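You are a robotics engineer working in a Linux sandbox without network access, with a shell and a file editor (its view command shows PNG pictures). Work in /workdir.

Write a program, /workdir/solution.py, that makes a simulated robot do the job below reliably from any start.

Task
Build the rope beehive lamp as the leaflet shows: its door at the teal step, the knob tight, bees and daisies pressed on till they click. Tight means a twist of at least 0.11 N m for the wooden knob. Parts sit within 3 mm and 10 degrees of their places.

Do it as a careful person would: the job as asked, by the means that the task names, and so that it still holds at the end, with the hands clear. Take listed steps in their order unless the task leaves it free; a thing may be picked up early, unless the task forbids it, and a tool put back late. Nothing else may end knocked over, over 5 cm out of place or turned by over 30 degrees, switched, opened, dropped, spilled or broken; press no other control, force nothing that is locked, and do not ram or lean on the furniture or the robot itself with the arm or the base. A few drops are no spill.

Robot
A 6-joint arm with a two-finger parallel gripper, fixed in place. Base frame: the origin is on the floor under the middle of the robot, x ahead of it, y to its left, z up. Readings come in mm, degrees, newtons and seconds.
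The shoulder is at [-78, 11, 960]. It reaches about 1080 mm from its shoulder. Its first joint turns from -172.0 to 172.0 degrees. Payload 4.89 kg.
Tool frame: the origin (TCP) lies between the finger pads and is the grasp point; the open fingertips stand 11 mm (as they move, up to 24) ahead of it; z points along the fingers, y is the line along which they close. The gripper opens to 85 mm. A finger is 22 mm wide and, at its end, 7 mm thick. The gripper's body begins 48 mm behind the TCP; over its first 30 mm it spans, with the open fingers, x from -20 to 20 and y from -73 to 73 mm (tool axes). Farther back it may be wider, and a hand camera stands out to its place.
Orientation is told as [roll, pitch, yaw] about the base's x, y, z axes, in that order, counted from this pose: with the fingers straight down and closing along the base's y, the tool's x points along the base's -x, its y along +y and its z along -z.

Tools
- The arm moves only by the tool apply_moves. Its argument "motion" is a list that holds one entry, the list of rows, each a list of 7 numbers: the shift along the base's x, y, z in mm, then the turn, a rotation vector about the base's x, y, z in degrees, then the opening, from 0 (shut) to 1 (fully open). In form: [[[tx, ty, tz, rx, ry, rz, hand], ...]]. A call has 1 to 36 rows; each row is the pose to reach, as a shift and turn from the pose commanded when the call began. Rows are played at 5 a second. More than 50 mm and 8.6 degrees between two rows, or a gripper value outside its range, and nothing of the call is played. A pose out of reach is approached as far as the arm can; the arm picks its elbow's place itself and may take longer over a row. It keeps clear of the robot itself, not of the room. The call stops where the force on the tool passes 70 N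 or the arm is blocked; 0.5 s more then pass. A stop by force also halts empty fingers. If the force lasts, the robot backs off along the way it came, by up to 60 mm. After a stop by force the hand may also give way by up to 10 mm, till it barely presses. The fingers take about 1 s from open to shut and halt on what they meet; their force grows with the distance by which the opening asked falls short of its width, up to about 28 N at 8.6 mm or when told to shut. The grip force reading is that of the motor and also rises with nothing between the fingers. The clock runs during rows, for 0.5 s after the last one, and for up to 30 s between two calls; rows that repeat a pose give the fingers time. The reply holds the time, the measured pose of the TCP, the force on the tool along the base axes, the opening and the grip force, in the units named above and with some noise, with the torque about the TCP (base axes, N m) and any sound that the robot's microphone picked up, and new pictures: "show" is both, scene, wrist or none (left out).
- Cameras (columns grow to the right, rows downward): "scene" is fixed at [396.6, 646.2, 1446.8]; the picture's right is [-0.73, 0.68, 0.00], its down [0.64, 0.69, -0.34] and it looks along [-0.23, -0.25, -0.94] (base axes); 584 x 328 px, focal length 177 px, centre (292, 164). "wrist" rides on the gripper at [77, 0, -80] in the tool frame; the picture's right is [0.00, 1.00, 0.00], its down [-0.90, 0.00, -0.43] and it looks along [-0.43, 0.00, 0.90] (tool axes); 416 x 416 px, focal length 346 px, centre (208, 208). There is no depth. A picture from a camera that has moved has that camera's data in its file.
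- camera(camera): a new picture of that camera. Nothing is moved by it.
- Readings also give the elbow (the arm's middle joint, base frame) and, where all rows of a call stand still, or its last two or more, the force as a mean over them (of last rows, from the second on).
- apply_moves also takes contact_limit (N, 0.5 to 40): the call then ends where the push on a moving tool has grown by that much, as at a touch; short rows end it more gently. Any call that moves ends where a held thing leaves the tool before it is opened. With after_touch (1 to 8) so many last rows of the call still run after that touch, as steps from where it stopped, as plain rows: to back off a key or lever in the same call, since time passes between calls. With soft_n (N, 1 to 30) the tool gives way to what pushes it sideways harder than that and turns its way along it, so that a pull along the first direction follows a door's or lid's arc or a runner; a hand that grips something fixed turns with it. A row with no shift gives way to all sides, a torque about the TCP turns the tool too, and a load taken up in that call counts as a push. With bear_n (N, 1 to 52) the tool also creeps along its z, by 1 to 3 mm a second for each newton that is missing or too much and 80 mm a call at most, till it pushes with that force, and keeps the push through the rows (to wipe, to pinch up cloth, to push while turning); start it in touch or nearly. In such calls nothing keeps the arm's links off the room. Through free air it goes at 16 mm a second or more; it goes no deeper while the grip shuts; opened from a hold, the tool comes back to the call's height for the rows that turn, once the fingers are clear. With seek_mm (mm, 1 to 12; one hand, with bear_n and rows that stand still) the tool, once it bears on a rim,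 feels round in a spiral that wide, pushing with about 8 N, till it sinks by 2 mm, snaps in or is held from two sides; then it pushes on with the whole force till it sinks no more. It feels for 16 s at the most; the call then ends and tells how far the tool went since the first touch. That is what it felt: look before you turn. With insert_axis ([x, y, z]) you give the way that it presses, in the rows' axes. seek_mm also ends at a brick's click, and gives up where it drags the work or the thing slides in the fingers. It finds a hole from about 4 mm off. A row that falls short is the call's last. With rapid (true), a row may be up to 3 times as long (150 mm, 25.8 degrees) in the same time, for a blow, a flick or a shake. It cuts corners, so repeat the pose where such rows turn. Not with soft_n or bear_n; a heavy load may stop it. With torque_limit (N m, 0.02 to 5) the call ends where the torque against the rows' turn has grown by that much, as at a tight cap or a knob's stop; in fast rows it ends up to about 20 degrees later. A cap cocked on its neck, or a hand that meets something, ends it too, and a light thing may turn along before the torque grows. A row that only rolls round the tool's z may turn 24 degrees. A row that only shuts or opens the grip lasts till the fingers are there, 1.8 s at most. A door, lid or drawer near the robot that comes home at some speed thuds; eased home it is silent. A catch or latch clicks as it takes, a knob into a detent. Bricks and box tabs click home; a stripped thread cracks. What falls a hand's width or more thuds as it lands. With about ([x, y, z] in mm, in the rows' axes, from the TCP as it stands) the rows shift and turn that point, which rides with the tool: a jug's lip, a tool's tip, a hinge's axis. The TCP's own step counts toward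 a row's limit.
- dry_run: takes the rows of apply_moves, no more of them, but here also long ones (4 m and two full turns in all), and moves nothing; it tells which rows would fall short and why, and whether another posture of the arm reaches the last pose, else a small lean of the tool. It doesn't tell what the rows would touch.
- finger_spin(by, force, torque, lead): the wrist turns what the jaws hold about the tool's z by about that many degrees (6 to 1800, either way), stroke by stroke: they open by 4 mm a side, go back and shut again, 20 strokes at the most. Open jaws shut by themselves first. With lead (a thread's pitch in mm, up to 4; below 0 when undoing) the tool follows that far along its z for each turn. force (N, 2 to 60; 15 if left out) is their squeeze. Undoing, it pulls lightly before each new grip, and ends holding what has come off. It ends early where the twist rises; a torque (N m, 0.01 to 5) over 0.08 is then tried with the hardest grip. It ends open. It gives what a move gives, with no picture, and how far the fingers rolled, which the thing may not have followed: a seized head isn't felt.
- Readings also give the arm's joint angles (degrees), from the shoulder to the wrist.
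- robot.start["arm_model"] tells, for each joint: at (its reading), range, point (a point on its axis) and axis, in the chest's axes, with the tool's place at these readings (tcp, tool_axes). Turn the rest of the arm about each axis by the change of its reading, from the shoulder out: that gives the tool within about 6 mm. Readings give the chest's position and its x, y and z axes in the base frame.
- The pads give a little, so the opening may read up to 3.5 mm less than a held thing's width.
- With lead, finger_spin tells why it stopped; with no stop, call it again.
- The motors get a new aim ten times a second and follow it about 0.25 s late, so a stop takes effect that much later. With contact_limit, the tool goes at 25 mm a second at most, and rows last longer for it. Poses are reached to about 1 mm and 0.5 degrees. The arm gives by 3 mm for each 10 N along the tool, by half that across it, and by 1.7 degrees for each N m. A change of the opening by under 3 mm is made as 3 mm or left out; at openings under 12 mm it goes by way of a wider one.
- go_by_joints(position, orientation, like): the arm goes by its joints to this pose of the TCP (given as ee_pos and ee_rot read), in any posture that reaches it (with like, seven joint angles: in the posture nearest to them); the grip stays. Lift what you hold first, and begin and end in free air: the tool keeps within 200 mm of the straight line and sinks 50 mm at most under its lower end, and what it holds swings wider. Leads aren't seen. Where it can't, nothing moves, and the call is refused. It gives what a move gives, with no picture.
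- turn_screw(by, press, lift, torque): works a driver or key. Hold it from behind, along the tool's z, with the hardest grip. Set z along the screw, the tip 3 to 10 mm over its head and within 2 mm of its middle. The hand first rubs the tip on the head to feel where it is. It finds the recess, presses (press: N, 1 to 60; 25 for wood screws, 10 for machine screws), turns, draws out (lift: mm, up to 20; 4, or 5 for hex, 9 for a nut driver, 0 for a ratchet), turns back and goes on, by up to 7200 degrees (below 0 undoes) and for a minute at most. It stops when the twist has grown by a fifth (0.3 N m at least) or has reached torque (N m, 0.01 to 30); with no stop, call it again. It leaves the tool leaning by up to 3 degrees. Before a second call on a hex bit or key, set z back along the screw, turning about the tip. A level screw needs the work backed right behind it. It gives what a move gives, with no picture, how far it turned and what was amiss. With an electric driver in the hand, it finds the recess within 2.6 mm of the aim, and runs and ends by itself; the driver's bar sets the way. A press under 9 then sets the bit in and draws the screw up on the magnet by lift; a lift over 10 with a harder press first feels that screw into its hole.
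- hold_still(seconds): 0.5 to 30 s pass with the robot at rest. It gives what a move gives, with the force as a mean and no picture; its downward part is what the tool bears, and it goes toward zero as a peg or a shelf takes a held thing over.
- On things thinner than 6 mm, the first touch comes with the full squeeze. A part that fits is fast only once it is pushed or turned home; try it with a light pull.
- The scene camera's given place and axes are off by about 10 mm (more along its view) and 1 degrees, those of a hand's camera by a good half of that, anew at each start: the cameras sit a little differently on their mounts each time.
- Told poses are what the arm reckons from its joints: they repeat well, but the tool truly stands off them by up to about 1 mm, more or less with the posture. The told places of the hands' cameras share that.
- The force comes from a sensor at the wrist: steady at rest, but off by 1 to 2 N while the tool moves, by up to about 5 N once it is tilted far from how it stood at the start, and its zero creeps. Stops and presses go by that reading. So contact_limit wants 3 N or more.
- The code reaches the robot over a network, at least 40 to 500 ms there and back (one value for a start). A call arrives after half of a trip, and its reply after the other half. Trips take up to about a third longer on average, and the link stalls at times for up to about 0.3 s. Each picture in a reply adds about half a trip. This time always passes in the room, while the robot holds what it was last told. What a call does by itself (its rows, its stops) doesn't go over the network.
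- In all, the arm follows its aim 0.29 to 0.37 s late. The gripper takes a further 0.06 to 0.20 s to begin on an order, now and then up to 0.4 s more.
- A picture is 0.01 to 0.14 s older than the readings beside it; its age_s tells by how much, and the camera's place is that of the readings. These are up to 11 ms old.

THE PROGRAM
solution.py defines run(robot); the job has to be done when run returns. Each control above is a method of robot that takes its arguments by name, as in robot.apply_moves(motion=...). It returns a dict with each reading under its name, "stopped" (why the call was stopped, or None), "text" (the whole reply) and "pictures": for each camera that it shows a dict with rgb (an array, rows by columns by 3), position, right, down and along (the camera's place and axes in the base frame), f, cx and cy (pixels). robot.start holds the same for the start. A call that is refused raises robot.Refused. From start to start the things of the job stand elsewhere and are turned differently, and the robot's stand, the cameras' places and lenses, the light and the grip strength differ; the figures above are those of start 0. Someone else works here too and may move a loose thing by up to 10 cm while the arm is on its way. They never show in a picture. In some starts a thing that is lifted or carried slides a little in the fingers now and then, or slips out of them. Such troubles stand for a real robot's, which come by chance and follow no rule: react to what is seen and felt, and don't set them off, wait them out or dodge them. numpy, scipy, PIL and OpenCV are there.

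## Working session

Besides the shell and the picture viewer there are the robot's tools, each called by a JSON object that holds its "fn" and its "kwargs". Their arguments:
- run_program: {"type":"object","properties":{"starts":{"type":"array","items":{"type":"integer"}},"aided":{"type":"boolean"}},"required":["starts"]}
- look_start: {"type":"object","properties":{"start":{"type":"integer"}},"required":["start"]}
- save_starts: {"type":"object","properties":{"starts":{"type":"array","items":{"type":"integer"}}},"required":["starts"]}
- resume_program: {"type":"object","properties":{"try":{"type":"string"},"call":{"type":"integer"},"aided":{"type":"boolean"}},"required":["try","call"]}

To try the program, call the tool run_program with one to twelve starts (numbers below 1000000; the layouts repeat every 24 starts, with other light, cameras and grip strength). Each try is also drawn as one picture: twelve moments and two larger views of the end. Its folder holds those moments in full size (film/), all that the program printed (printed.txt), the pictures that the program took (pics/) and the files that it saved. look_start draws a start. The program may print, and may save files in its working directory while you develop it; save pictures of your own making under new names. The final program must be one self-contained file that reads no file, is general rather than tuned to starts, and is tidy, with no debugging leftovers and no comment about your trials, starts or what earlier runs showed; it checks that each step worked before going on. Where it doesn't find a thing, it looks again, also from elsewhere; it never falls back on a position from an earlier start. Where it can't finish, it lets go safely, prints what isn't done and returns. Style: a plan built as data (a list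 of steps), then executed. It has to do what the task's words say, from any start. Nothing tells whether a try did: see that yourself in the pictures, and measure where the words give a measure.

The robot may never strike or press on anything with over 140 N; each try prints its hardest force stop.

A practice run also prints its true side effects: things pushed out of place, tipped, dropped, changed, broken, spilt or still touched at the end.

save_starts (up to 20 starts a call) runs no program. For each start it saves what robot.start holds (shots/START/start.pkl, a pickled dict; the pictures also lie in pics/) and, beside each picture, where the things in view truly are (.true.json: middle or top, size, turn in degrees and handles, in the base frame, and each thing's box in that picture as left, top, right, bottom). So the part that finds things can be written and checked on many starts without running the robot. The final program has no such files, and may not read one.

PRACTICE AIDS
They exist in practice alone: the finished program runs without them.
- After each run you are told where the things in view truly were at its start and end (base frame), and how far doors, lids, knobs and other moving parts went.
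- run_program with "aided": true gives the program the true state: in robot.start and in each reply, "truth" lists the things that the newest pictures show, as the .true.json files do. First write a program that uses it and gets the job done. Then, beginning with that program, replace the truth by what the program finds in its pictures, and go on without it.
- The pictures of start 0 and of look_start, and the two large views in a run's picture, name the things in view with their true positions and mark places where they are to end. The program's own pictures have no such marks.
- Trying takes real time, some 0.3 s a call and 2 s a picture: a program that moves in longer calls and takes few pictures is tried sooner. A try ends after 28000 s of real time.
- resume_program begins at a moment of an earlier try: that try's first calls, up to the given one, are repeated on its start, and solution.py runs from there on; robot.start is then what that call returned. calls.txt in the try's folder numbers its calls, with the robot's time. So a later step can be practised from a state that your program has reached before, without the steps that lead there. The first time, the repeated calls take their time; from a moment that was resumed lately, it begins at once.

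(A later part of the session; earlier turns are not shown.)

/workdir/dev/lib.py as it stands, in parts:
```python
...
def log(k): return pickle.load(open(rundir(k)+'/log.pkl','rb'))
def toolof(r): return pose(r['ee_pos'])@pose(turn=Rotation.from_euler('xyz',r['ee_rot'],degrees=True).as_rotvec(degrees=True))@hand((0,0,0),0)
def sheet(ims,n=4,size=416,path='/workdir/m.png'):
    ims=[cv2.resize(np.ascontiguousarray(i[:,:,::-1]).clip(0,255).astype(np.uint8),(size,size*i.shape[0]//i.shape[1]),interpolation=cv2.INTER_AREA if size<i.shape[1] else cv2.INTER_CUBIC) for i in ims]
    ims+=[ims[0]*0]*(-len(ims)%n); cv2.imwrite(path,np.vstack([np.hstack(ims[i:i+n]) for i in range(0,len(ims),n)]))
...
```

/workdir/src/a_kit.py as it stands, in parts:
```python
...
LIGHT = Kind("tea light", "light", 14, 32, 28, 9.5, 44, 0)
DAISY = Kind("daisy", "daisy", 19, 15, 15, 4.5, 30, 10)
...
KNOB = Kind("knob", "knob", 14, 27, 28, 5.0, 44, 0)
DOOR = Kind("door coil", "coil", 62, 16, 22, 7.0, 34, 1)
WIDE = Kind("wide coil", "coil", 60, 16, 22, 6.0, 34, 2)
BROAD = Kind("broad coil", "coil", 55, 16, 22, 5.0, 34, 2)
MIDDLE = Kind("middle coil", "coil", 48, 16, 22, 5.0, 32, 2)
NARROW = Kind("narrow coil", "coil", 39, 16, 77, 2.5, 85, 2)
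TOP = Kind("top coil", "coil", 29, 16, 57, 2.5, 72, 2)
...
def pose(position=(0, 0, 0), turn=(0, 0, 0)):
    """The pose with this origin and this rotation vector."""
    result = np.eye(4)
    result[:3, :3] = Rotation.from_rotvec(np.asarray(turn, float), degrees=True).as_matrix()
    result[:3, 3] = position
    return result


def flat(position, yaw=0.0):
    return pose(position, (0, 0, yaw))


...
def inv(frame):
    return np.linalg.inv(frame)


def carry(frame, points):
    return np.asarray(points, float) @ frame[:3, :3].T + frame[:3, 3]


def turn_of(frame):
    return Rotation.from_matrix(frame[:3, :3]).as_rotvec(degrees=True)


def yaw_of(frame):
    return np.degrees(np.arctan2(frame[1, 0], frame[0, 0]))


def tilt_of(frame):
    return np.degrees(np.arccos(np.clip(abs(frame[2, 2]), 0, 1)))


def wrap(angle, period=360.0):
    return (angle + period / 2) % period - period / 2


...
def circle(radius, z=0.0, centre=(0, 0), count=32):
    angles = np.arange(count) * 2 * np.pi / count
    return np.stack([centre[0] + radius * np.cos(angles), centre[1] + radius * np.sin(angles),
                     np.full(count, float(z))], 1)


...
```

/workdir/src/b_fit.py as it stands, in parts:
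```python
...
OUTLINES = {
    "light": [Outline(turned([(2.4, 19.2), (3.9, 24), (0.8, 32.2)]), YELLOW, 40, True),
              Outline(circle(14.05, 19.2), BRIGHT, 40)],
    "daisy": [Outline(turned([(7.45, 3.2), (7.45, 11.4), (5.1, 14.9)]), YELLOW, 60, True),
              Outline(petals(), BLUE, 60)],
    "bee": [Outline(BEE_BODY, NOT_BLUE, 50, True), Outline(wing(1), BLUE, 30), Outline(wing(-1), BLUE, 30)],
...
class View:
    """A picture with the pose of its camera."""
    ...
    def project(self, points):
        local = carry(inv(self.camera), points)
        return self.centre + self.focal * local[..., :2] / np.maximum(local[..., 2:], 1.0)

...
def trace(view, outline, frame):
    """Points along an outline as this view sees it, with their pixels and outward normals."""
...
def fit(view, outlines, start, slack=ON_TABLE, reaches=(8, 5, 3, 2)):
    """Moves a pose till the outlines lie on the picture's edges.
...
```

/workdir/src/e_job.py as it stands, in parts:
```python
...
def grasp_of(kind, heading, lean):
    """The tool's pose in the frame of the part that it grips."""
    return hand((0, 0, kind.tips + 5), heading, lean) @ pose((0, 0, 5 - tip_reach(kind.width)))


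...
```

```bash
cd /workdir/dev; cat >> lib.py <<'EOF'
def pics(L):
    out=[];last=None
    for i,(n,k,r) in enumerate(L):
        if n!='say' and 'ee_pos' in r: last=r
        if n=='camera': out.append(dict(i=i,pic=r['pictures'][k['camera']],cam=k['camera'],tool=toolof(last),opening=last['opening'],truth=r.get('truth'),after=L[i+1][2] if i+1<len(L) and L[i+1][0]=='say' else ''))
    return out
def draw(view,outlines,frame,box=None,S=4,reach=2):
    if box is None:
        c=view.project(frame[:3,3]+[0,0,10]).round().astype(int); box=(c[0]-55,c[1]-55,110)
    x,y,w=box; x=int(np.clip(x,0,view.size[0]-w)); y=int(np.clip(y,0,view.size[1]-w))
    crop=view.rgb[y:y+w,x:x+w]; im=cv2.resize((crop*min(2,230/np.percentile(crop,99))).clip(0,255).astype(np.uint8),None,fx=S,fy=S,interpolation=cv2.INTER_CUBIC)
    for o in outlines:
        for p in trace(view,o,frame)[1]: cv2.circle(im,tuple((((p-[x,y]+.5)*S-.5)*16).astype(int)),14,(255,0,0),-1,cv2.LINE_AA,4)
    return im
EOF
python3 -c "
from lib import *
L=log('009'); P=pics(L); mount=pose([3.98,2.4,6.37],[.42,.29,.28])
order=[LIGHT,LIGHT,DAISY,DAISY,DOOR,DOOR,WIDE,BROAD,MIDDLE,NARROW,TOP,KNOB]
H=[j for j,p in enumerate(P) if p['after'].startswith('  held')]
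ims=[]
for kind,j in zip(order,H):
    row=[]
    for p in P[j-1:j+1]:
        v=View(p['pic'],mount,p['tool'],p['opening'])
        t=min([t for t in p['truth']],key=lambda t:np.linalg.norm(np.array(t['centre'])-carry(p['tool'],(0,0,20))))
        f,sh=fit(v,OUTLINES[kind.family],flat((*t['centre'][:2],(p['tool']@inv(grasp_of(kind,0,tilt_of(p['tool']))))[2,3]),t['yaw']))
        h=inv(p['tool'])@f; ht=carry(inv(p['tool']),np.array(t['centre'])-[0,0,t['size'][2]/2])
        print(kind.name,h[:3,3],'%.1f %.2f'%(wrap(yaw_of(f)-t['yaw']),sh),'truth',ht,t['tilt'],end=' | ')
        if kind in (LIGHT,DAISY,DOOR,BROAD,KNOB): ims.append(draw(v,OUTLINES[kind.family],f))
    print()
sheet(ims,4,380)
"
```

```text
tea light [ 2.67 -0.22 32.73] 2.9 0.77 truth [ 3.67  0.22 33.78] 0 | tea light [ 3.71  0.58 32.55] 3.5 0.64 truth [ 3.58 -0.61 34.  ] 0 | 
tea light [ 1.62 -0.04 32.92] 0.7 0.79 truth [ 3.06  0.16 33.28] 0 | tea light [ 1.29 -0.32 32.98] -8.8 0.74 truth [ 2.64  0.04 32.95] 0 | 
daisy [ 0.48  0.32 28.61] -0.1 0.77 truth [ 1.69  0.03 28.8 ] 0 | daisy [-0.16  0.4  28.6 ] -0.6 0.70 truth [ 1.71 -0.06 29.01] 0 | 
daisy [ 0.59 -0.24 28.6 ] 0.0 0.73 truth [ 1.09  0.02 29.2 ] 0 | daisy [ 0.72  0.04 28.6 ] 1.4 0.61 truth [ 0.64  0.56 29.8 ] 0 | 
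door coil [-0.15 -0.12 30.85] -0.1 0.83 truth [ 0.06 -1.67 31.3 ] 0 | door coil [ 0.05 -0.31 30.86] -1.0 0.52 truth [-0.24 -1.77 31.2 ] 0 | 
door coil [ 0.42  0.99 30.85] -0.3 0.78 truth [ 1.75  2.12 31.4 ] 0 | door coil [ 0.91  1.   30.85] 0.2 0.63 truth [ 1.98  1.19 32.1 ] 0 | 
wide coil [ 0.19  1.01 29.86] -1.0 0.79 truth [ 1.53  0.   31.  ] 0 | wide coil [ 0.97 -0.   29.85] -0.2 0.59 truth [ 0.76 -0.35 31.1 ] 0 | 
broad coil [-0.13  0.18 28.86] -0.1 0.75 truth [ 1.78  0.29 29.6 ] 0 | broad coil [ 0.75  0.09 28.85] -0.8 0.53 truth [ 1.29  0.14 29.29] 0 | 
middle coil [-1.    0.75 28.86] -0.2 0.77 truth [ 1.15 -0.21 29.2 ] 0 | middle coil [-0.29 -0.04 28.86] -0.8 0.45 truth [ 0.45  0.35 29.1 ] 0 | 
narrow coil [ 0.27 -0.06 16.5 ] -0.2 0.98 truth [ 1.    0.64 17.7 ] 0 | narrow coil [-0.19 -0.16 16.5 ] 0.0 0.77 truth [ 0.06  0.03 17.9 ] 0 | 
top coil [ 0.41 -0.24 21.92] -0.1 0.99 truth [ 0.26  0.5  23.5 ] 0 | top coil [-0.45  0.34 21.92] -0.0 0.94 truth [ 0.46 -0.14 23.5 ] 0 | 
knob [-1.16  0.09 28.48] -21.5 0.70 truth [-0.43  0.24 28.6 ] 0 | knob [-3.15 -0.36 28.47] 2.5 0.71 truth [ 0.3   0.12 27.5 ] 0 | 
```

View /workdir/m.png

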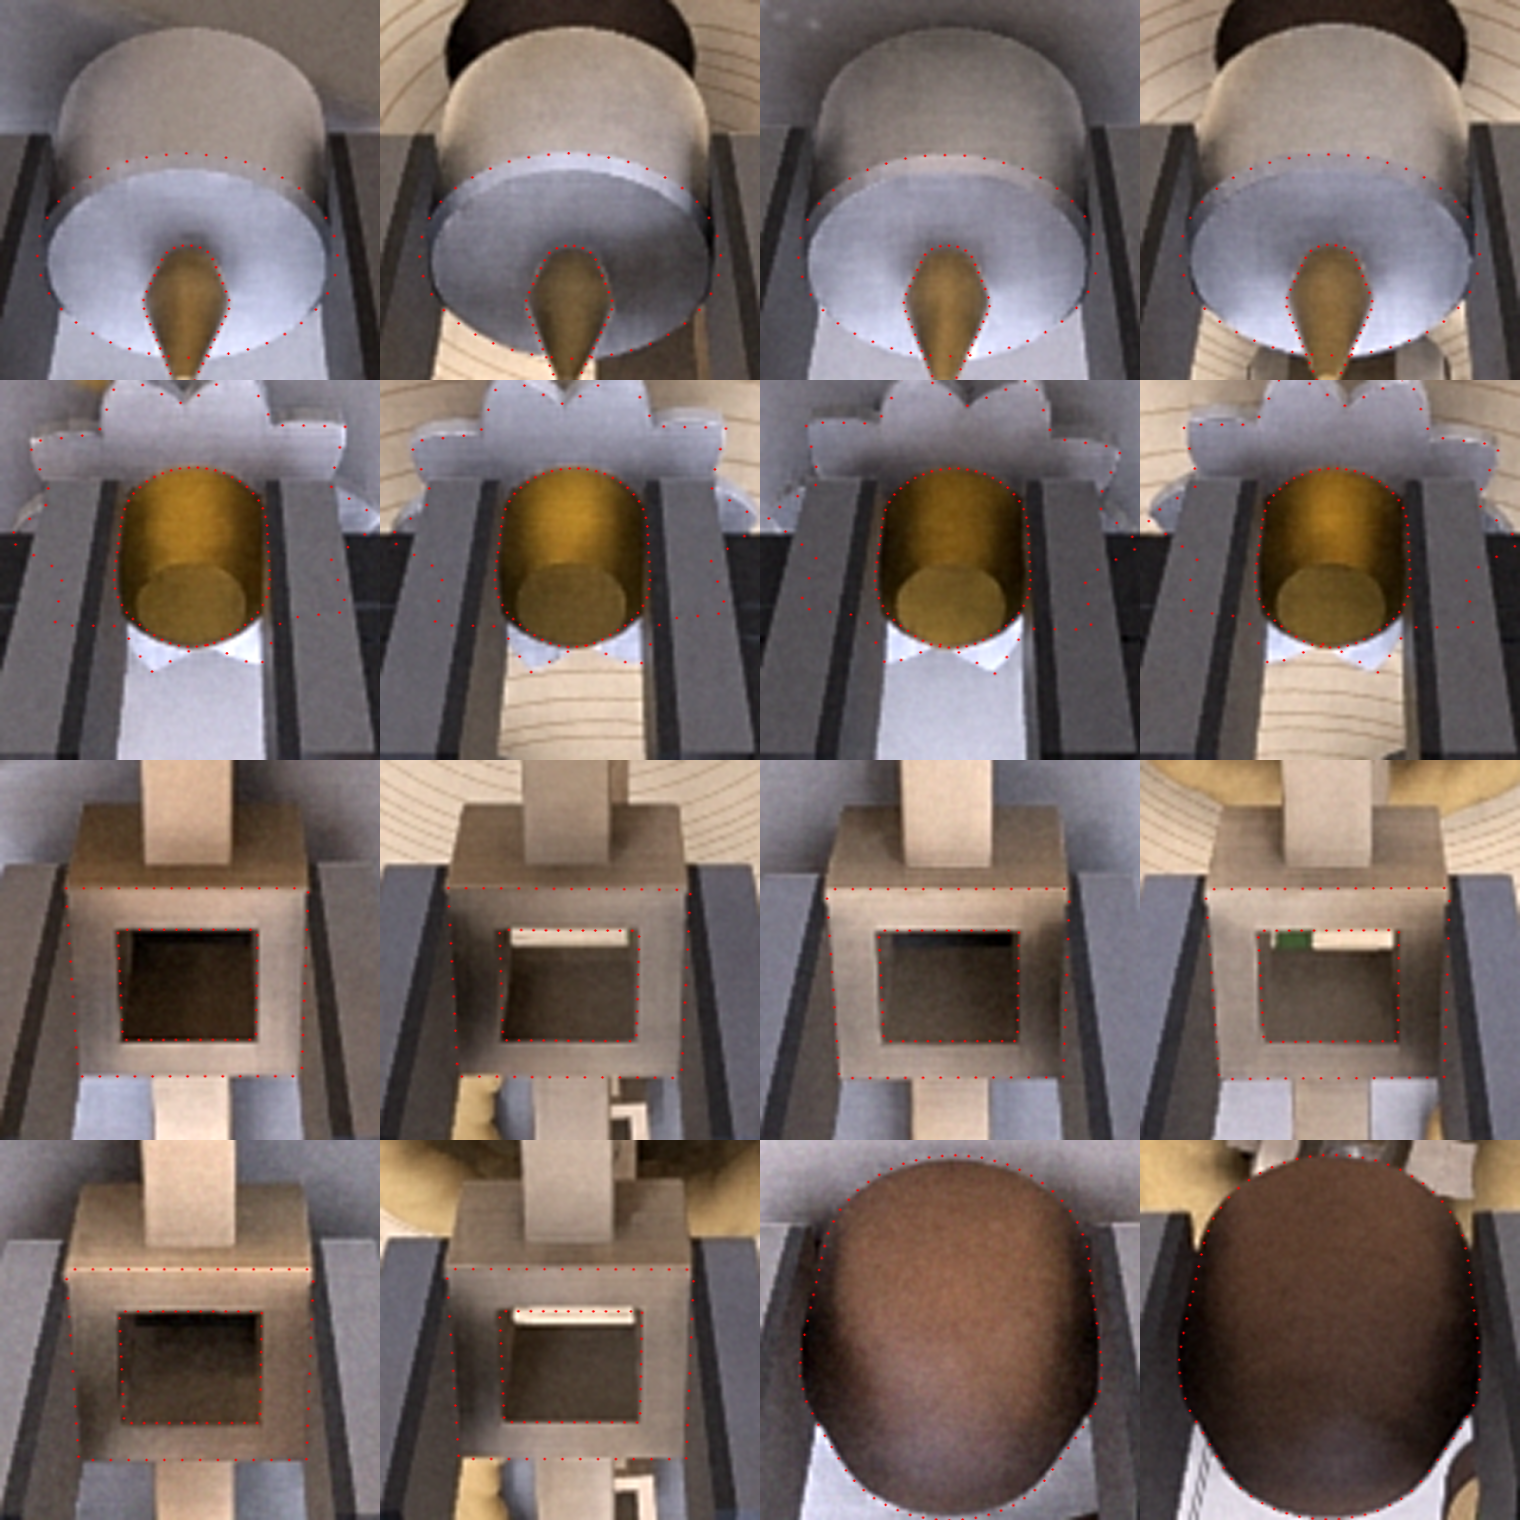

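```bash
cd /workdir/dev; python3 -c "
from lib import *
L=log('009'); P=pics(L)
D=[]
for p in P:
    v=View(p['pic']); d=inv(p['tool'])@v.told; D.append(np.r_[d[:3,3],turn_of(d@inv(pose(turn=(0,-25.55,0))@pose(turn=(0,0,90))))])
D=np.array(D); print(D.mean(0),D.std(0)); print(D[14:34])
# readings at rest
for i in range(len(L)-2):
    if L[i][0]=='apply_moves' and L[i+1][0]=='apply_moves' and len(L[i+1][1]['motion'][0])==3 and np.abs(np.array(L[i+1][1]['motion'][0])[:,:6]).max()<1e-6 and i<150:
        a,b=toolof(L[i][2]),toolof(L[i+1][2]); print(b[:3,3]-a[:3,3],turn_of(b@inv(a)))
print([ (k,v) for k,v in L[P[0]['i']][2].items() if k not in ('pictures','truth')])
"
```

```text
[ 76.72  -0.29 -80.37   0.03   0.02  -0.02] [0.29 0.3  0.16 0.05 0.05 0.03]
[[ 76.92  -0.69 -80.37  -0.01   0.02  -0.04]
 [ 76.65  -0.62 -80.53   0.01  -0.02  -0.07]
 [ 76.67  -0.62 -80.43   0.04  -0.03  -0.07]
 [ 77.12   0.24 -80.57   0.     0.18  -0.03]
 [ 77.17   0.24 -80.28  -0.     0.16  -0.01]
 [ 76.33  -0.47 -80.4   -0.01   0.01  -0.04]
 [ 76.75  -0.56 -80.2    0.1    0.03  -0.02]
 [ 76.51  -0.39 -80.57   0.01   0.02  -0.03]
 [ 76.33  -0.48 -80.33   0.05   0.03  -0.02]
 [ 76.3   -0.2  -80.53   0.04   0.02  -0.02]
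 [ 76.75  -0.18 -80.37   0.03   0.02  -0.04]
 [ 76.25  -0.09 -80.57   0.03  -0.03  -0.01]
 [ 76.64   0.02 -80.27   0.04  -0.03  -0.03]
 [ 76.19   0.04 -80.53   0.    -0.     0.01]
 [ 76.37   0.01 -80.33  -0.04  -0.05  -0.01]
 [ 76.69  -0.52 -80.33   0.05   0.02   0.01]
 [ 76.67  -0.24 -80.33   0.04   0.01   0.03]
 [ 76.77  -0.58 -80.33   0.03   0.01   0.03]
 [ 76.99  -0.16 -80.37   0.1   -0.02   0.03]
 [ 76.62  -0.52 -80.13   0.08   0.    -0.06]]
[-0.8  0.8  0.2] [-0.  0.  0.]
[0.  0.  0.2] [ 0. -0.  0.]
[-0.1  0.   0. ] [ 0.  0. -0.]
[0.  0.  0.2] [ 0.  0. -0.]
[ 0.   0.  -0.1] [-0.  0. -0.]
[0.1 0.1 0.1] [-0.  0. -0.]
[0. 0. 0.] [0. 0. 0.]
[0.  0.1 0.1] [0. 0. 0.]
[('stopped', None), ('text', 'taken'), ('taken', '')]
```

```bash
cd /workdir && ls . src dev runs && wc -l src/* dev/* && cat src/a_kit.py src/b_fit.py
```

```text
.:
dev
m.png
m0.png
pics
runs
shots
solution.py
src
start0
tl.py

dev:
base0.py
e1.py
e2.py
e3.py
e4.py
g1.py
g2.py
g3.py
g4.py
lib.py
rec.py
show.py
x0.npy

runs:
002_start1
004_start0
005_start0
006_start0
007_start0
008_start0
009_start0

src:
a_kit.py
b_fit.py
d_arm.py
e_job.py
  156 src/a_kit.py
  206 src/b_fit.py
  147 src/d_arm.py
  376 src/e_job.py
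   29 dev/base0.py
   14 dev/e1.py
   24 dev/e2.py
   71 dev/e3.py
   28 dev/e4.py
   27 dev/g1.py
   29 dev/g2.py
   32 dev/g3.py
   22 dev/g4.py
   26 dev/lib.py
   21 dev/rec.py
    5 dev/show.py
    3 dev/x0.npy
 1216 total
"""Builds the rope beehive lamp as its leaflet shows.

Lengths are in mm, angles in degrees. A pose is a 4x4 matrix. A part's frame lies in the middle of
its underside. The base's frame lies at the foot of the post, with the teal step towards -y.
"""
from dataclasses import dataclass

import cv2
import numpy as np
from scipy.optimize import least_squares
from scipy.spatial.transform import Rotation


# ---------------------------------------------------------------- the kit and the plan

BASE_RADIUS, BASE_HEIGHT, WOOD_RADIUS = 108.0, 32.0, 103.9
STEP_Y, STEP_HALF, STEP_HEIGHT = -76.0, (17.0, 10.0), 2.9
POST_HEIGHT, STUD_HEIGHT = 107.0, 117.0
SOCKET_RADIUS, SOCKET_DEPTH = 14.3, 5.0
PIN_HEIGHT = 6.5
COIL_HEIGHT, ROPE_RADIUS, HUB_HALF, HOLE_HALF = 15.5, 8.0, 11.0, 6.45
SOCKETS = [(0.0, 30.0), (0.0, -30.0)]
PEGS = [(-53.56, -68.56), (53.56, -68.56)]
STEMS = [(-86.15, -12.11, 30.0), (86.15, -12.11, 45.0), (66.65, 55.92, 70.0)]
KNOB_TORQUE = 0.11


@dataclass(frozen=True)
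class Kind:
    """A kind of part, and how the fingers take it."""
    name: str
    family: str
    radius: float
    height: float
    width: float        # between the pads
    tips: float         # height of the fingertips over the part's underside
    gape: float         # opening on the way down
    symmetry: int       # like positions in one turn; 0 for a round part


LIGHT = Kind("tea light", "light", 14, 32, 28, 9.5, 44, 0)
DAISY = Kind("daisy", "daisy", 19, 15, 15, 4.5, 30, 10)
BEE = Kind("bee", "bee", 16, 15, 17, 2.0, 32, 1)
KNOB = Kind("knob", "knob", 14, 27, 28, 5.0, 44, 0)
DOOR = Kind("door coil", "coil", 62, 16, 22, 7.0, 34, 1)
WIDE = Kind("wide coil", "coil", 60, 16, 22, 6.0, 34, 2)
BROAD = Kind("broad coil", "coil", 55, 16, 22, 5.0, 34, 2)
MIDDLE = Kind("middle coil", "coil", 48, 16, 22, 5.0, 32, 2)
NARROW = Kind("narrow coil", "coil", 39, 16, 77, 2.5, 85, 2)
TOP = Kind("top coil", "coil", 29, 16, 57, 2.5, 72, 2)
COILS = [DOOR, DOOR, WIDE, BROAD, MIDDLE, NARROW, TOP]


@dataclass(frozen=True)
class Step:
    """One part, the way it is fitted, and its seat in the base's frame."""
    name: str
    kind: Kind
    action: str
    seat: tuple


PLAN = [
    Step("rear tea light", LIGHT, "set_in", (*SOCKETS[0], -SOCKET_DEPTH)),
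    Step("front tea light", LIGHT, "set_in", (*SOCKETS[1], -SOCKET_DEPTH)),
    Step("left daisy", DAISY, "press_on", (*PEGS[0], 0.0)),
    Step("right daisy", DAISY, "press_on", (*PEGS[1], 0.0)),
    *[Step(f"{kind.name} (layer {n + 1})", kind, "thread_on", (0.0, 0.0, n * COIL_HEIGHT))
      for n, kind in enumerate(COILS)],
    Step("knob", KNOB, "screw_on", (0.0, 0.0, len(COILS) * COIL_HEIGHT)),
    Step("bee on the short stem", BEE, "press_on", STEMS[0]),
    Step("bee on the middle stem", BEE, "press_on", STEMS[1]),
    Step("bee on the tall stem", BEE, "press_on", STEMS[2]),
]


class Trouble(Exception):
    """Something did not go as planned."""


# ---------------------------------------------------------------- geometry

def pose(position=(0, 0, 0), turn=(0, 0, 0)):
    """The pose with this origin and this rotation vector."""
    result = np.eye(4)
    result[:3, :3] = Rotation.from_rotvec(np.asarray(turn, float), degrees=True).as_matrix()
    result[:3, 3] = position
    return result


def flat(position, yaw=0.0):
    return pose(position, (0, 0, yaw))


def raised(frame, height):
    return pose((0, 0, height)) @ frame


def inv(frame):
    return np.linalg.inv(frame)


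def carry(frame, points):
    return np.asarray(points, float) @ frame[:3, :3].T + frame[:3, 3]


def turn_of(frame):
    return Rotation.from_matrix(frame[:3, :3]).as_rotvec(degrees=True)


def yaw_of(frame):
    return np.degrees(np.arctan2(frame[1, 0], frame[0, 0]))


def tilt_of(frame):
    return np.degrees(np.arccos(np.clip(abs(frame[2, 2]), 0, 1)))


def wrap(angle, period=360.0):
    return (angle + period / 2) % period - period / 2


def bearing(vector):
    return np.degrees(np.arctan2(vector[1], vector[0]))


def towards(angle):
    return np.array([np.cos(np.radians(angle)), np.sin(np.radians(angle)), 0.0])


def gap(a, b):
    """The level distance between the origins of two poses."""
    return np.linalg.norm(a[:2, 3] - b[:2, 3])


def hand(position, heading, lean=0.0):
    """A tool pose, fingers down. The camera looks towards `heading`; `lean` swings the tips that way."""
    return flat(position, heading) @ pose(turn=(0, 180 - lean, 0))


def circle(radius, z=0.0, centre=(0, 0), count=32):
    angles = np.arange(count) * 2 * np.pi / count
    return np.stack([centre[0] + radius * np.cos(angles), centre[1] + radius * np.sin(angles),
                     np.full(count, float(z))], 1)


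def oblong(half_x, half_y, z, centre=(0, 0)):
    return np.array([(centre[0] + i * half_x, centre[1] + j * half_y, z)
                     for i, j in ((-1, -1), (1, -1), (1, 1), (-1, 1))], float)


def turned(profile, centre=(0, 0)):
    """Points on the round body with this (radius, height) profile."""
    return np.vstack([circle(radius, z, centre) for radius, z in profile])


# ---------------------------------------------------------------- outlines of the parts

BRIGHT, DARK = (0.33, 0.33, 0.33), (-0.33, -0.33, -0.33)
YELLOW, TEAL, GREEN = (0.5, 0.5, -1.0), (-0.5, 0.0, 0.5), (-1.0, 1.0, 0.0)
RED, NOT_RED, BLUE, NOT_BLUE = (1.0, 0, 0), (-1.0, 0, 0), (0, 0, 1.0), (0, 0, -1.0)


@dataclass
class Outline:
    """An edge in the picture: a level loop, or the silhouette of a convex solid."""
    points: np.ndarray
    colour: tuple       # the mix of red, green and blue that is higher inside than outside
    count: int
    solid: bool = False


def petals():
    notch = circle(14.6, 3.2, count=20)
    return np.where(np.arange(20)[:, None] % 2, notch, circle(19.2, 3.2, count=20))


def wing(side):
    return carry(flat((-1.1, 4.86 * side, 14.9), -27 * side), circle(1) * (7.55, 3.6, 0))


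BEE_BODY = turned([(1, 0), (1, 9.9), (0.8, 12.4), (0.47, 14)]) * (15.9, 8.35, 1)
KNOB_BODY = turned([(14, 0), (14, 16.3), (9.9, 24.3), (4.7, 27)])
OUTLINES = {
    "light": [Outline(turned([(2.4, 19.2), (3.9, 24), (0.8, 32.2)]), YELLOW, 40, True),
              Outline(circle(14.05, 19.2), BRIGHT, 40)],
    "daisy": [Outline(turned([(7.45, 3.2), (7.45, 11.4), (5.1, 14.9)]), YELLOW, 60, True),
              Outline(petals(), BLUE, 60)],
    "bee": [Outline(BEE_BODY, NOT_BLUE, 50, True), Outline(wing(1), BLUE, 30), Outline(wing(-1), BLUE, 30)],
    "knob": [Outline(KNOB_BODY, (0.2, -0.4, -0.6), 80, True)],
    "coil": [Outline(oblong(HUB_HALF, HUB_HALF, COIL_HEIGHT), RED, 48),
             Outline(oblong(HOLE_HALF, HOLE_HALF, COIL_HEIGHT), NOT_RED, 40)],
}
BASE_OUTLINES = [
    Outline(circle(WOOD_RADIUS, count=120), BRIGHT, 160),
    Outline(oblong(*STEP_HALF, STEP_HEIGHT, (0, STEP_Y)), TEAL, 48),
    *[Outline(turned([(3.9, 0), (3.9, z)], (x, y)), GREEN, 24, True) for x, y, z in STEMS],
]
SOCKET_OUTLINES = [Outline(circle(SOCKET_RADIUS, 0, centre), DARK, 36) for centre in SOCKETS]
PEG_OUTLINES = [Outline(turned([(1.85, 0), (1.85, 4.5), (0.6, PIN_HEIGHT)], centre), NOT_BLUE, 16, True)
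                for centre in PEGS]


# ---------------------------------------------------------------- pictures

def tip_reach(opening):
    """How far the fingertips stand ahead of the TCP at this opening."""
    return 11 + 0.93 * (np.sqrt(57.15 ** 2 - (opening / 2 - 4.9) ** 2) - 43.0)


def finger_blocks(opening):
    """The pads and links of both fingers as boxes (low corner, high corner) in the tool's frame."""
    tip, inner = tip_reach(opening), opening / 2
    one = [((-11, inner, tip - 38), (11, inner + 8, tip)),
           ((-14, inner + 3, tip - 42), (14, inner + 20, tip - 20)),
           ((-20, inner + 3, tip - 62), (20, inner + 32, tip - 40))]
    other = [((low[0], -high[1], low[2]), (high[0], -low[1], high[2])) for low, high in one]
    return np.array(one + other, float)


class View:
    """A picture with the pose of its camera."""

    def __init__(self, picture, mount=np.eye(4), tool=None, opening=None):
        self.rgb = np.asarray(picture["rgb"], np.float32)
        axes = np.stack([picture["right"], picture["down"], picture["along"]], 1)
        self.told = pose(picture["position"], Rotation.from_matrix(axes).as_rotvec(degrees=True))
        self.focal = picture["f"]
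        self.centre = np.array([picture["cx"], picture["cy"]]) - 0.5
        self.size = np.array(self.rgb.shape[1::-1])
        self.tool = tool
        self.camera = self.told @ mount
        self.mask = np.zeros(self.rgb.shape[:2], np.uint8)
        if tool is not None:
            for low, high in finger_blocks(opening):
                corners = [oblong(*(high - low)[:2] / 2, z, (high + low)[:2] / 2) for z in (low[2], high[2])]
                self.hide(carry(tool, np.vstack(corners)))

    def project(self, points):
        local = carry(inv(self.camera), points)
        return self.centre + self.focal * local[..., :2] / np.maximum(local[..., 2:], 1.0)

    def on_level(self, pixels, z):
        """Where the rays of these pixels meet the height z."""
        slopes = (np.asarray(pixels, float) - self.centre) / self.focal
        rays = np.concatenate([slopes, np.ones_like(slopes[..., :1])], -1) @ self.camera[:3, :3].T
        return self.camera[:3, 3] + rays * (z - self.camera[2, 3]) / np.minimum(rays[..., 2:], -1e-3)

    def hide(self, points):
        """Marks what lies behind the convex body with these corners as unseen."""
        hull = cv2.convexHull(np.clip(self.project(points), -5000, 5000).round().astype(np.int32))
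        cv2.fillConvexPoly(self.mask, hull, 1)

    def sees(self, pixels, margin=3):
        inside = ((pixels >= margin) & (pixels < self.size - 1 - margin)).all(-1)
        at = np.clip(pixels, 0, self.size - 1).round().astype(int)
        return inside & (self.mask[at[..., 1], at[..., 0]] == 0)

    def sample(self, pixels, method=cv2.INTER_LINEAR):
        grid = np.asarray(pixels, np.float32).reshape(-1, pixels.shape[-2], 2)
        colours = cv2.remap(self.rgb, grid, None, method, borderMode=cv2.BORDER_REPLICATE)
        return colours.reshape(*pixels.shape[:-1], 3)


def trace(view, outline, frame):
    """Points along an outline as this view sees it, with their pixels and outward normals."""
    corners = outline.points
    pixels = view.project(carry(frame, corners))
    if outline.solid:
        order = cv2.convexHull(pixels.astype(np.float32), returnPoints=False)[:, 0]
        corners, pixels = corners[order], pixels[order]
    sides = np.roll(pixels, -1, 0) - pixels
    lengths = np.linalg.norm(sides, axis=1) + 1e-9
    ends = np.cumsum(lengths)
    along = (np.arange(outline.count) + 0.5) * ends[-1] / outline.count
    side = np.searchsorted(ends, along)
    back = ((ends[side] - along) / lengths[side])[:, None]
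    points = corners[side] * back + np.roll(corners, -1, 0)[side] * (1 - back)
    sense = np.sign(np.sum(pixels[:, 0] * sides[:, 1] - pixels[:, 1] * sides[:, 0]))
    normals = sense * sides[side, ::-1] * (1, -1) / lengths[side, None]
    return points, view.project(carry(frame, points)), normals


def find_edges(view, outlines, frame, reach):
    """Looks up to `reach` pixels across the outlines for their edges.

    Gives the outlines' points, the edges' pixels, the normals, and the number of points in view.
    """
    offsets = np.arange(-reach - 1, reach + 1.01, 0.5)
    found, in_view = [], 0
    for outline in outlines:
        points, pixels, normals = trace(view, outline, frame)
        lines = pixels[:, None] + normals[:, None] * offsets[:, None]
        levels = view.sample(lines, cv2.INTER_CUBIC) @ np.array(outline.colour, np.float32)
        falls = levels[:, :-2] - levels[:, 2:]
        peak = (falls[:, 1:-1] * (1 - 0.4 * (offsets[2:-2] / reach) ** 2)).argmax(1) + 1
        before, fall, after = (falls[np.arange(len(peak)), peak + k] for k in (-1, 0, 1))
        shift = np.clip((before - after) / (2 * np.minimum(before - 2 * fall + after, -1e-6)), -1, 1)
        edges = pixels + normals * (offsets[peak + 1] + shift / 2)[:, None]
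        seen = view.sees(pixels)
        keep = seen & (fall > max(5.0, 0.25 * np.percentile(fall, 75)))
        in_view += seen.sum()
        found.append((points[keep], edges[keep], normals[keep]))
    return (*(np.vstack(column) for column in zip(*found)), in_view)


ON_TABLE = (20, 20, 0.01, 0.01, 0.01, 20)


def fit(view, outlines, start, slack=ON_TABLE, reaches=(8, 5, 3, 2)):
    """Moves a pose till the outlines lie on the picture's edges.

    `slack` tells how far it may be off, along and about its own axes. Gives the pose and the share
    of the outlines that was confirmed.
    """
    change, frame, share = np.zeros(6), start, 0.0
    stiffness = np.diag(1 / np.square(slack))
    for reach in reaches:
        points, edges, normals, in_view = find_edges(view, outlines, frame, reach)
        if len(points) < 12:
            return start, 0.0
        for _ in range(5):
            in_camera = inv(view.camera) @ frame
            local = carry(in_camera, points)
            slopes = local[:, :2] / local[:, 2:]
            misses = ((edges - view.centre - view.focal * slopes) * normals).sum(1)
            pull = np.c_[normals, -(normals * slopes).sum(1)] * view.focal / local[:, 2:] @ in_camera[:3, :3]
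            jacobian = np.c_[pull, np.radians(np.cross(points, pull))]
            weighted = jacobian.T / (1 + (misses / (reach / 4)) ** 2)
            change += np.linalg.solve(weighted @ jacobian + stiffness, weighted @ misses - stiffness @ change)
            frame = start @ pose(change[:3], change[3:])
        share = (abs(misses) < 0.9).sum() / max(in_view, 40)
    return frame, share


def calibrate(views, base):
    """Finds how the hand camera truly sits on its mount, from several views of the bare base.

    Gives the mount's error, the base's pose and the worst view's median miss in pixels.
    """
    outlines = BASE_OUTLINES[:2] + SOCKET_OUTLINES
    sightings = []
    for view in views:
        frame, _ = fit(view, outlines, base, (30, 30, 30, 2, 2, 10), (20, 12, 8, 5, 3, 2))
        sightings.append(find_edges(view, outlines, frame, 2)[:3])

    def misses(values):
        result = []
        for view, (points, edges, normals) in zip(views, sightings):
            view.camera = view.told @ pose(values[:3], values[3:6])
            pixels = view.project(carry(flat(values[6:9], values[9]), points))
            result.append(((pixels - edges) * normals).sum(1))
        return result

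    guess = np.r_[np.zeros(6), base[:3, 3], yaw_of(base)]
    for scale in (5.0, 0.5):
        guess = least_squares(lambda values: np.concatenate(misses(values)), guess,
                              loss="soft_l1", f_scale=scale).x
    worst = max(np.median(abs(miss)) if len(miss) > 60 else np.inf for miss in misses(guess))
    return pose(guess[:3], guess[3:6]), flat(guess[6:9], guess[9]), worst
```

```bash
cd /workdir && cat src/d_arm.py
```

```text
# ---------------------------------------------------------------- the arm

FULL_OPENING = 85.0
CAMERA_PLACE = (77.0, 0.0, -80.0)
CAMERA_AXIS = (-0.43, 0.0, 0.90)
PALM_DEPTH = 48.0


class Arm:
    """Moves the tool and remembers the last readings."""

    def __init__(self, robot):
        self.robot = robot
        self.mount = np.eye(4)
        self.grip = 1.0
        self.sounds = ""
        self.note(robot.start)
        self.aim = self.tool
        model = robot.start["arm_model"]
        points, axes = np.array(model["point"]), np.array(model["axis"])
        tcp, along = np.array(model["tcp"]), np.array(model["tool_axes"])[2]
        self.shoulder = np.array(robot.start["chest position"]) + points[0]
        self.hand_length = (tcp - points[5]) @ along
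        self.wrist_length = abs((tcp - points[5]) @ axes[5])
        self.offset = abs((tcp - points[0]) @ axes[1])
        self.span = sum(np.linalg.norm(np.cross(points[b] - points[a], axes[1])) for a, b in ((1, 3), (3, 4)))
        self.roll_limit = model["range"][6][1] - 4

    def note(self, reply):
        self.reply = reply
        self.tool = pose(reply["ee_pos"]) @ pose(turn=Rotation.from_euler(
            "xyz", reply["ee_rot"], degrees=True).as_rotvec(degrees=True)) @ hand((0, 0, 0), 0)
        self.opening = reply["opening"]
        self.force = np.array(reply.get("mean force", reply["contact_force"]))
        self.sounds += "".join(line for line in reply["text"].splitlines() if line.startswith("heard"))
        return reply

    def posture(self, tool):
        """The first joint's angle, the last joint's angle and the stretch left in the arm at a pose."""
        wrist = tool[:3, 3] - self.hand_length * tool[:3, 2] - self.shoulder
        swing = bearing(wrist) - np.degrees(np.arcsin(min(1, self.offset / np.hypot(*wrist[:2]))))
        outward = np.cross(tool[:3, 2], towards(swing + 90))
        outward /= np.linalg.norm(outward)
        wrist = wrist - self.wrist_length * outward
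        roll = np.degrees(np.arctan2(tool[:3, 1] @ outward, -tool[:3, 0] @ outward))
        return swing, roll, self.span - np.hypot(wrist @ towards(swing), wrist[2])

    def reaches(self, tool, margin=10.0):
        _, roll, stretch = self.posture(tool)
        return stretch > margin and abs(roll) < self.roll_limit

    def within_reach(self, tool):
        """The pose itself, or the nearest one towards the robot that the arm is long enough for."""
        inward = -towards(bearing(tool[:3, 3] - self.shoulder))
        for _ in range(100):
            if self.posture(tool)[2] > 10:
                break
            tool = pose(4 * inward) @ tool
        return tool

    def way(self, start, goal, pace):
        """Poses along the straight line, turning the way round that the last joint allows."""
        (swing_0, roll_0, _), (swing_1, roll_1, _) = self.posture(start), self.posture(goal)
        spin = wrap(swing_1 - swing_0) - (roll_1 - roll_0)
        rest = turn_of(flat((0, 0, 0), -spin) @ goal @ inv(start))
        shift = goal[:3, 3] - start[:3, 3]
        count = int(np.ceil(max(np.linalg.norm(shift) / pace, (abs(spin) + np.linalg.norm(rest)) / 8, 1)))
        poses = []
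        for share in np.arange(1, count + 1) / count:
            step = flat((0, 0, 0), spin * share) @ pose(turn=rest * share) @ start
            step[:3, 3] = start[:3, 3] + shift * share
            poses.append(step)
        return poses

    def play(self, poses, **options):
        """Plays these poses as the rows of one call, and keeps track of the commanded pose."""
        rows = [[*(step[:3, 3] - self.aim[:3, 3]), *turn_of(step @ inv(self.aim)), self.grip]
                for step in poses]
        stopped = self.note(self.robot.apply_moves(motion=[np.array(rows).tolist()], **options))["stopped"]
        self.aim = self.tool if stopped or "bear_n" in options else poses[-1]
        return stopped

    def move(self, *goals, pace=45.0):
        """Goes through free air by way of these poses and comes to rest at the last."""
        poses = []
        for goal in goals:
            poses += self.way(poses[-1] if poses else self.aim, goal, pace)
        while poses:
            count = 30
            while count > 1 and max(np.linalg.norm(turn_of(step @ inv(self.aim))) for step in poses[:count]) > 165:
                count -= 1
            rows, poses = poses[:count], poses[count:]
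            stopped = self.play(rows if poses else rows + rows[-1:] * 2)
            if stopped:
                raise Trouble(f"a move was stopped: {stopped}")
        # The joints have some play, so a reading corrects the reckoned command only in part.
        miss = inv(self.aim) @ self.tool
        self.aim = self.aim @ pose(0.3 * miss[:3, 3], 0.3 * turn_of(miss))

    def feel(self, goal, limit=4.0, pace=2.0):
        """Goes slowly to a pose; tells whether a touch ended the move."""
        poses = self.way(self.aim, goal, pace)
        while poses:
            rows, poses = poses[:33], poses[33:]
            if self.play(rows if poses else rows + rows[-1:] * 2, contact_limit=limit):
                return True
        return False

    def set_opening(self, opening):
        self.grip = float(np.clip(opening / FULL_OPENING, 0, 1))
        self.play([self.aim] * 3)

    def spin(self, **options):
        """Turns what the fingers hold; they end open."""
        reply = self.note(self.robot.finger_spin(**options))
        self.aim, self.grip = self.tool, self.opening / FULL_OPENING
        return reply

    def look(self, camera="wrist"):
        picture = self.robot.camera(camera=camera)["pictures"][camera]
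        return View(picture, self.mount, self.tool, self.opening) if camera == "wrist" else View(picture)


def hand_points(opening):
    """Points on the undersides of the fingers, the gripper's body and the camera, in the tool's frame."""
    span = 60 + 13 * opening / FULL_OPENING
    blocks = [*finger_blocks(opening),
              ((-20, -span, -78), (20, span, -PALM_DEPTH)),
              ((-40, -45, -150), (40, 45, -88)),
              ((55, -28, -120), (105, 28, -68))]
    return np.array([(x, y, high[2]) for low, high in blocks
                     for x in np.linspace(low[0], high[0], int((high[0] - low[0]) / 8) + 2)
                     for y in np.linspace(low[1], high[1], int((high[1] - low[1]) / 8) + 2)])


def clearance(points, pillars):
    """The least distance from these points to upright cylinders, given as (x, y, radius, top)."""
    beside = np.linalg.norm(points[:, None, :2] - pillars[:, :2], axis=2) - pillars[:, 2]
    return np.maximum(beside, points[:, 2:] - pillars[:, 3]).min()


def lift_needed(points, pillars, margin):
    """How far these points must rise to pass over the cylinders."""
    beside = np.linalg.norm(points[:, None, :2] - pillars[:, :2], axis=2) - pillars[:, 2]
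    return np.where(beside < margin, pillars[:, 3] + margin - points[:, 2:], 0).max()
```

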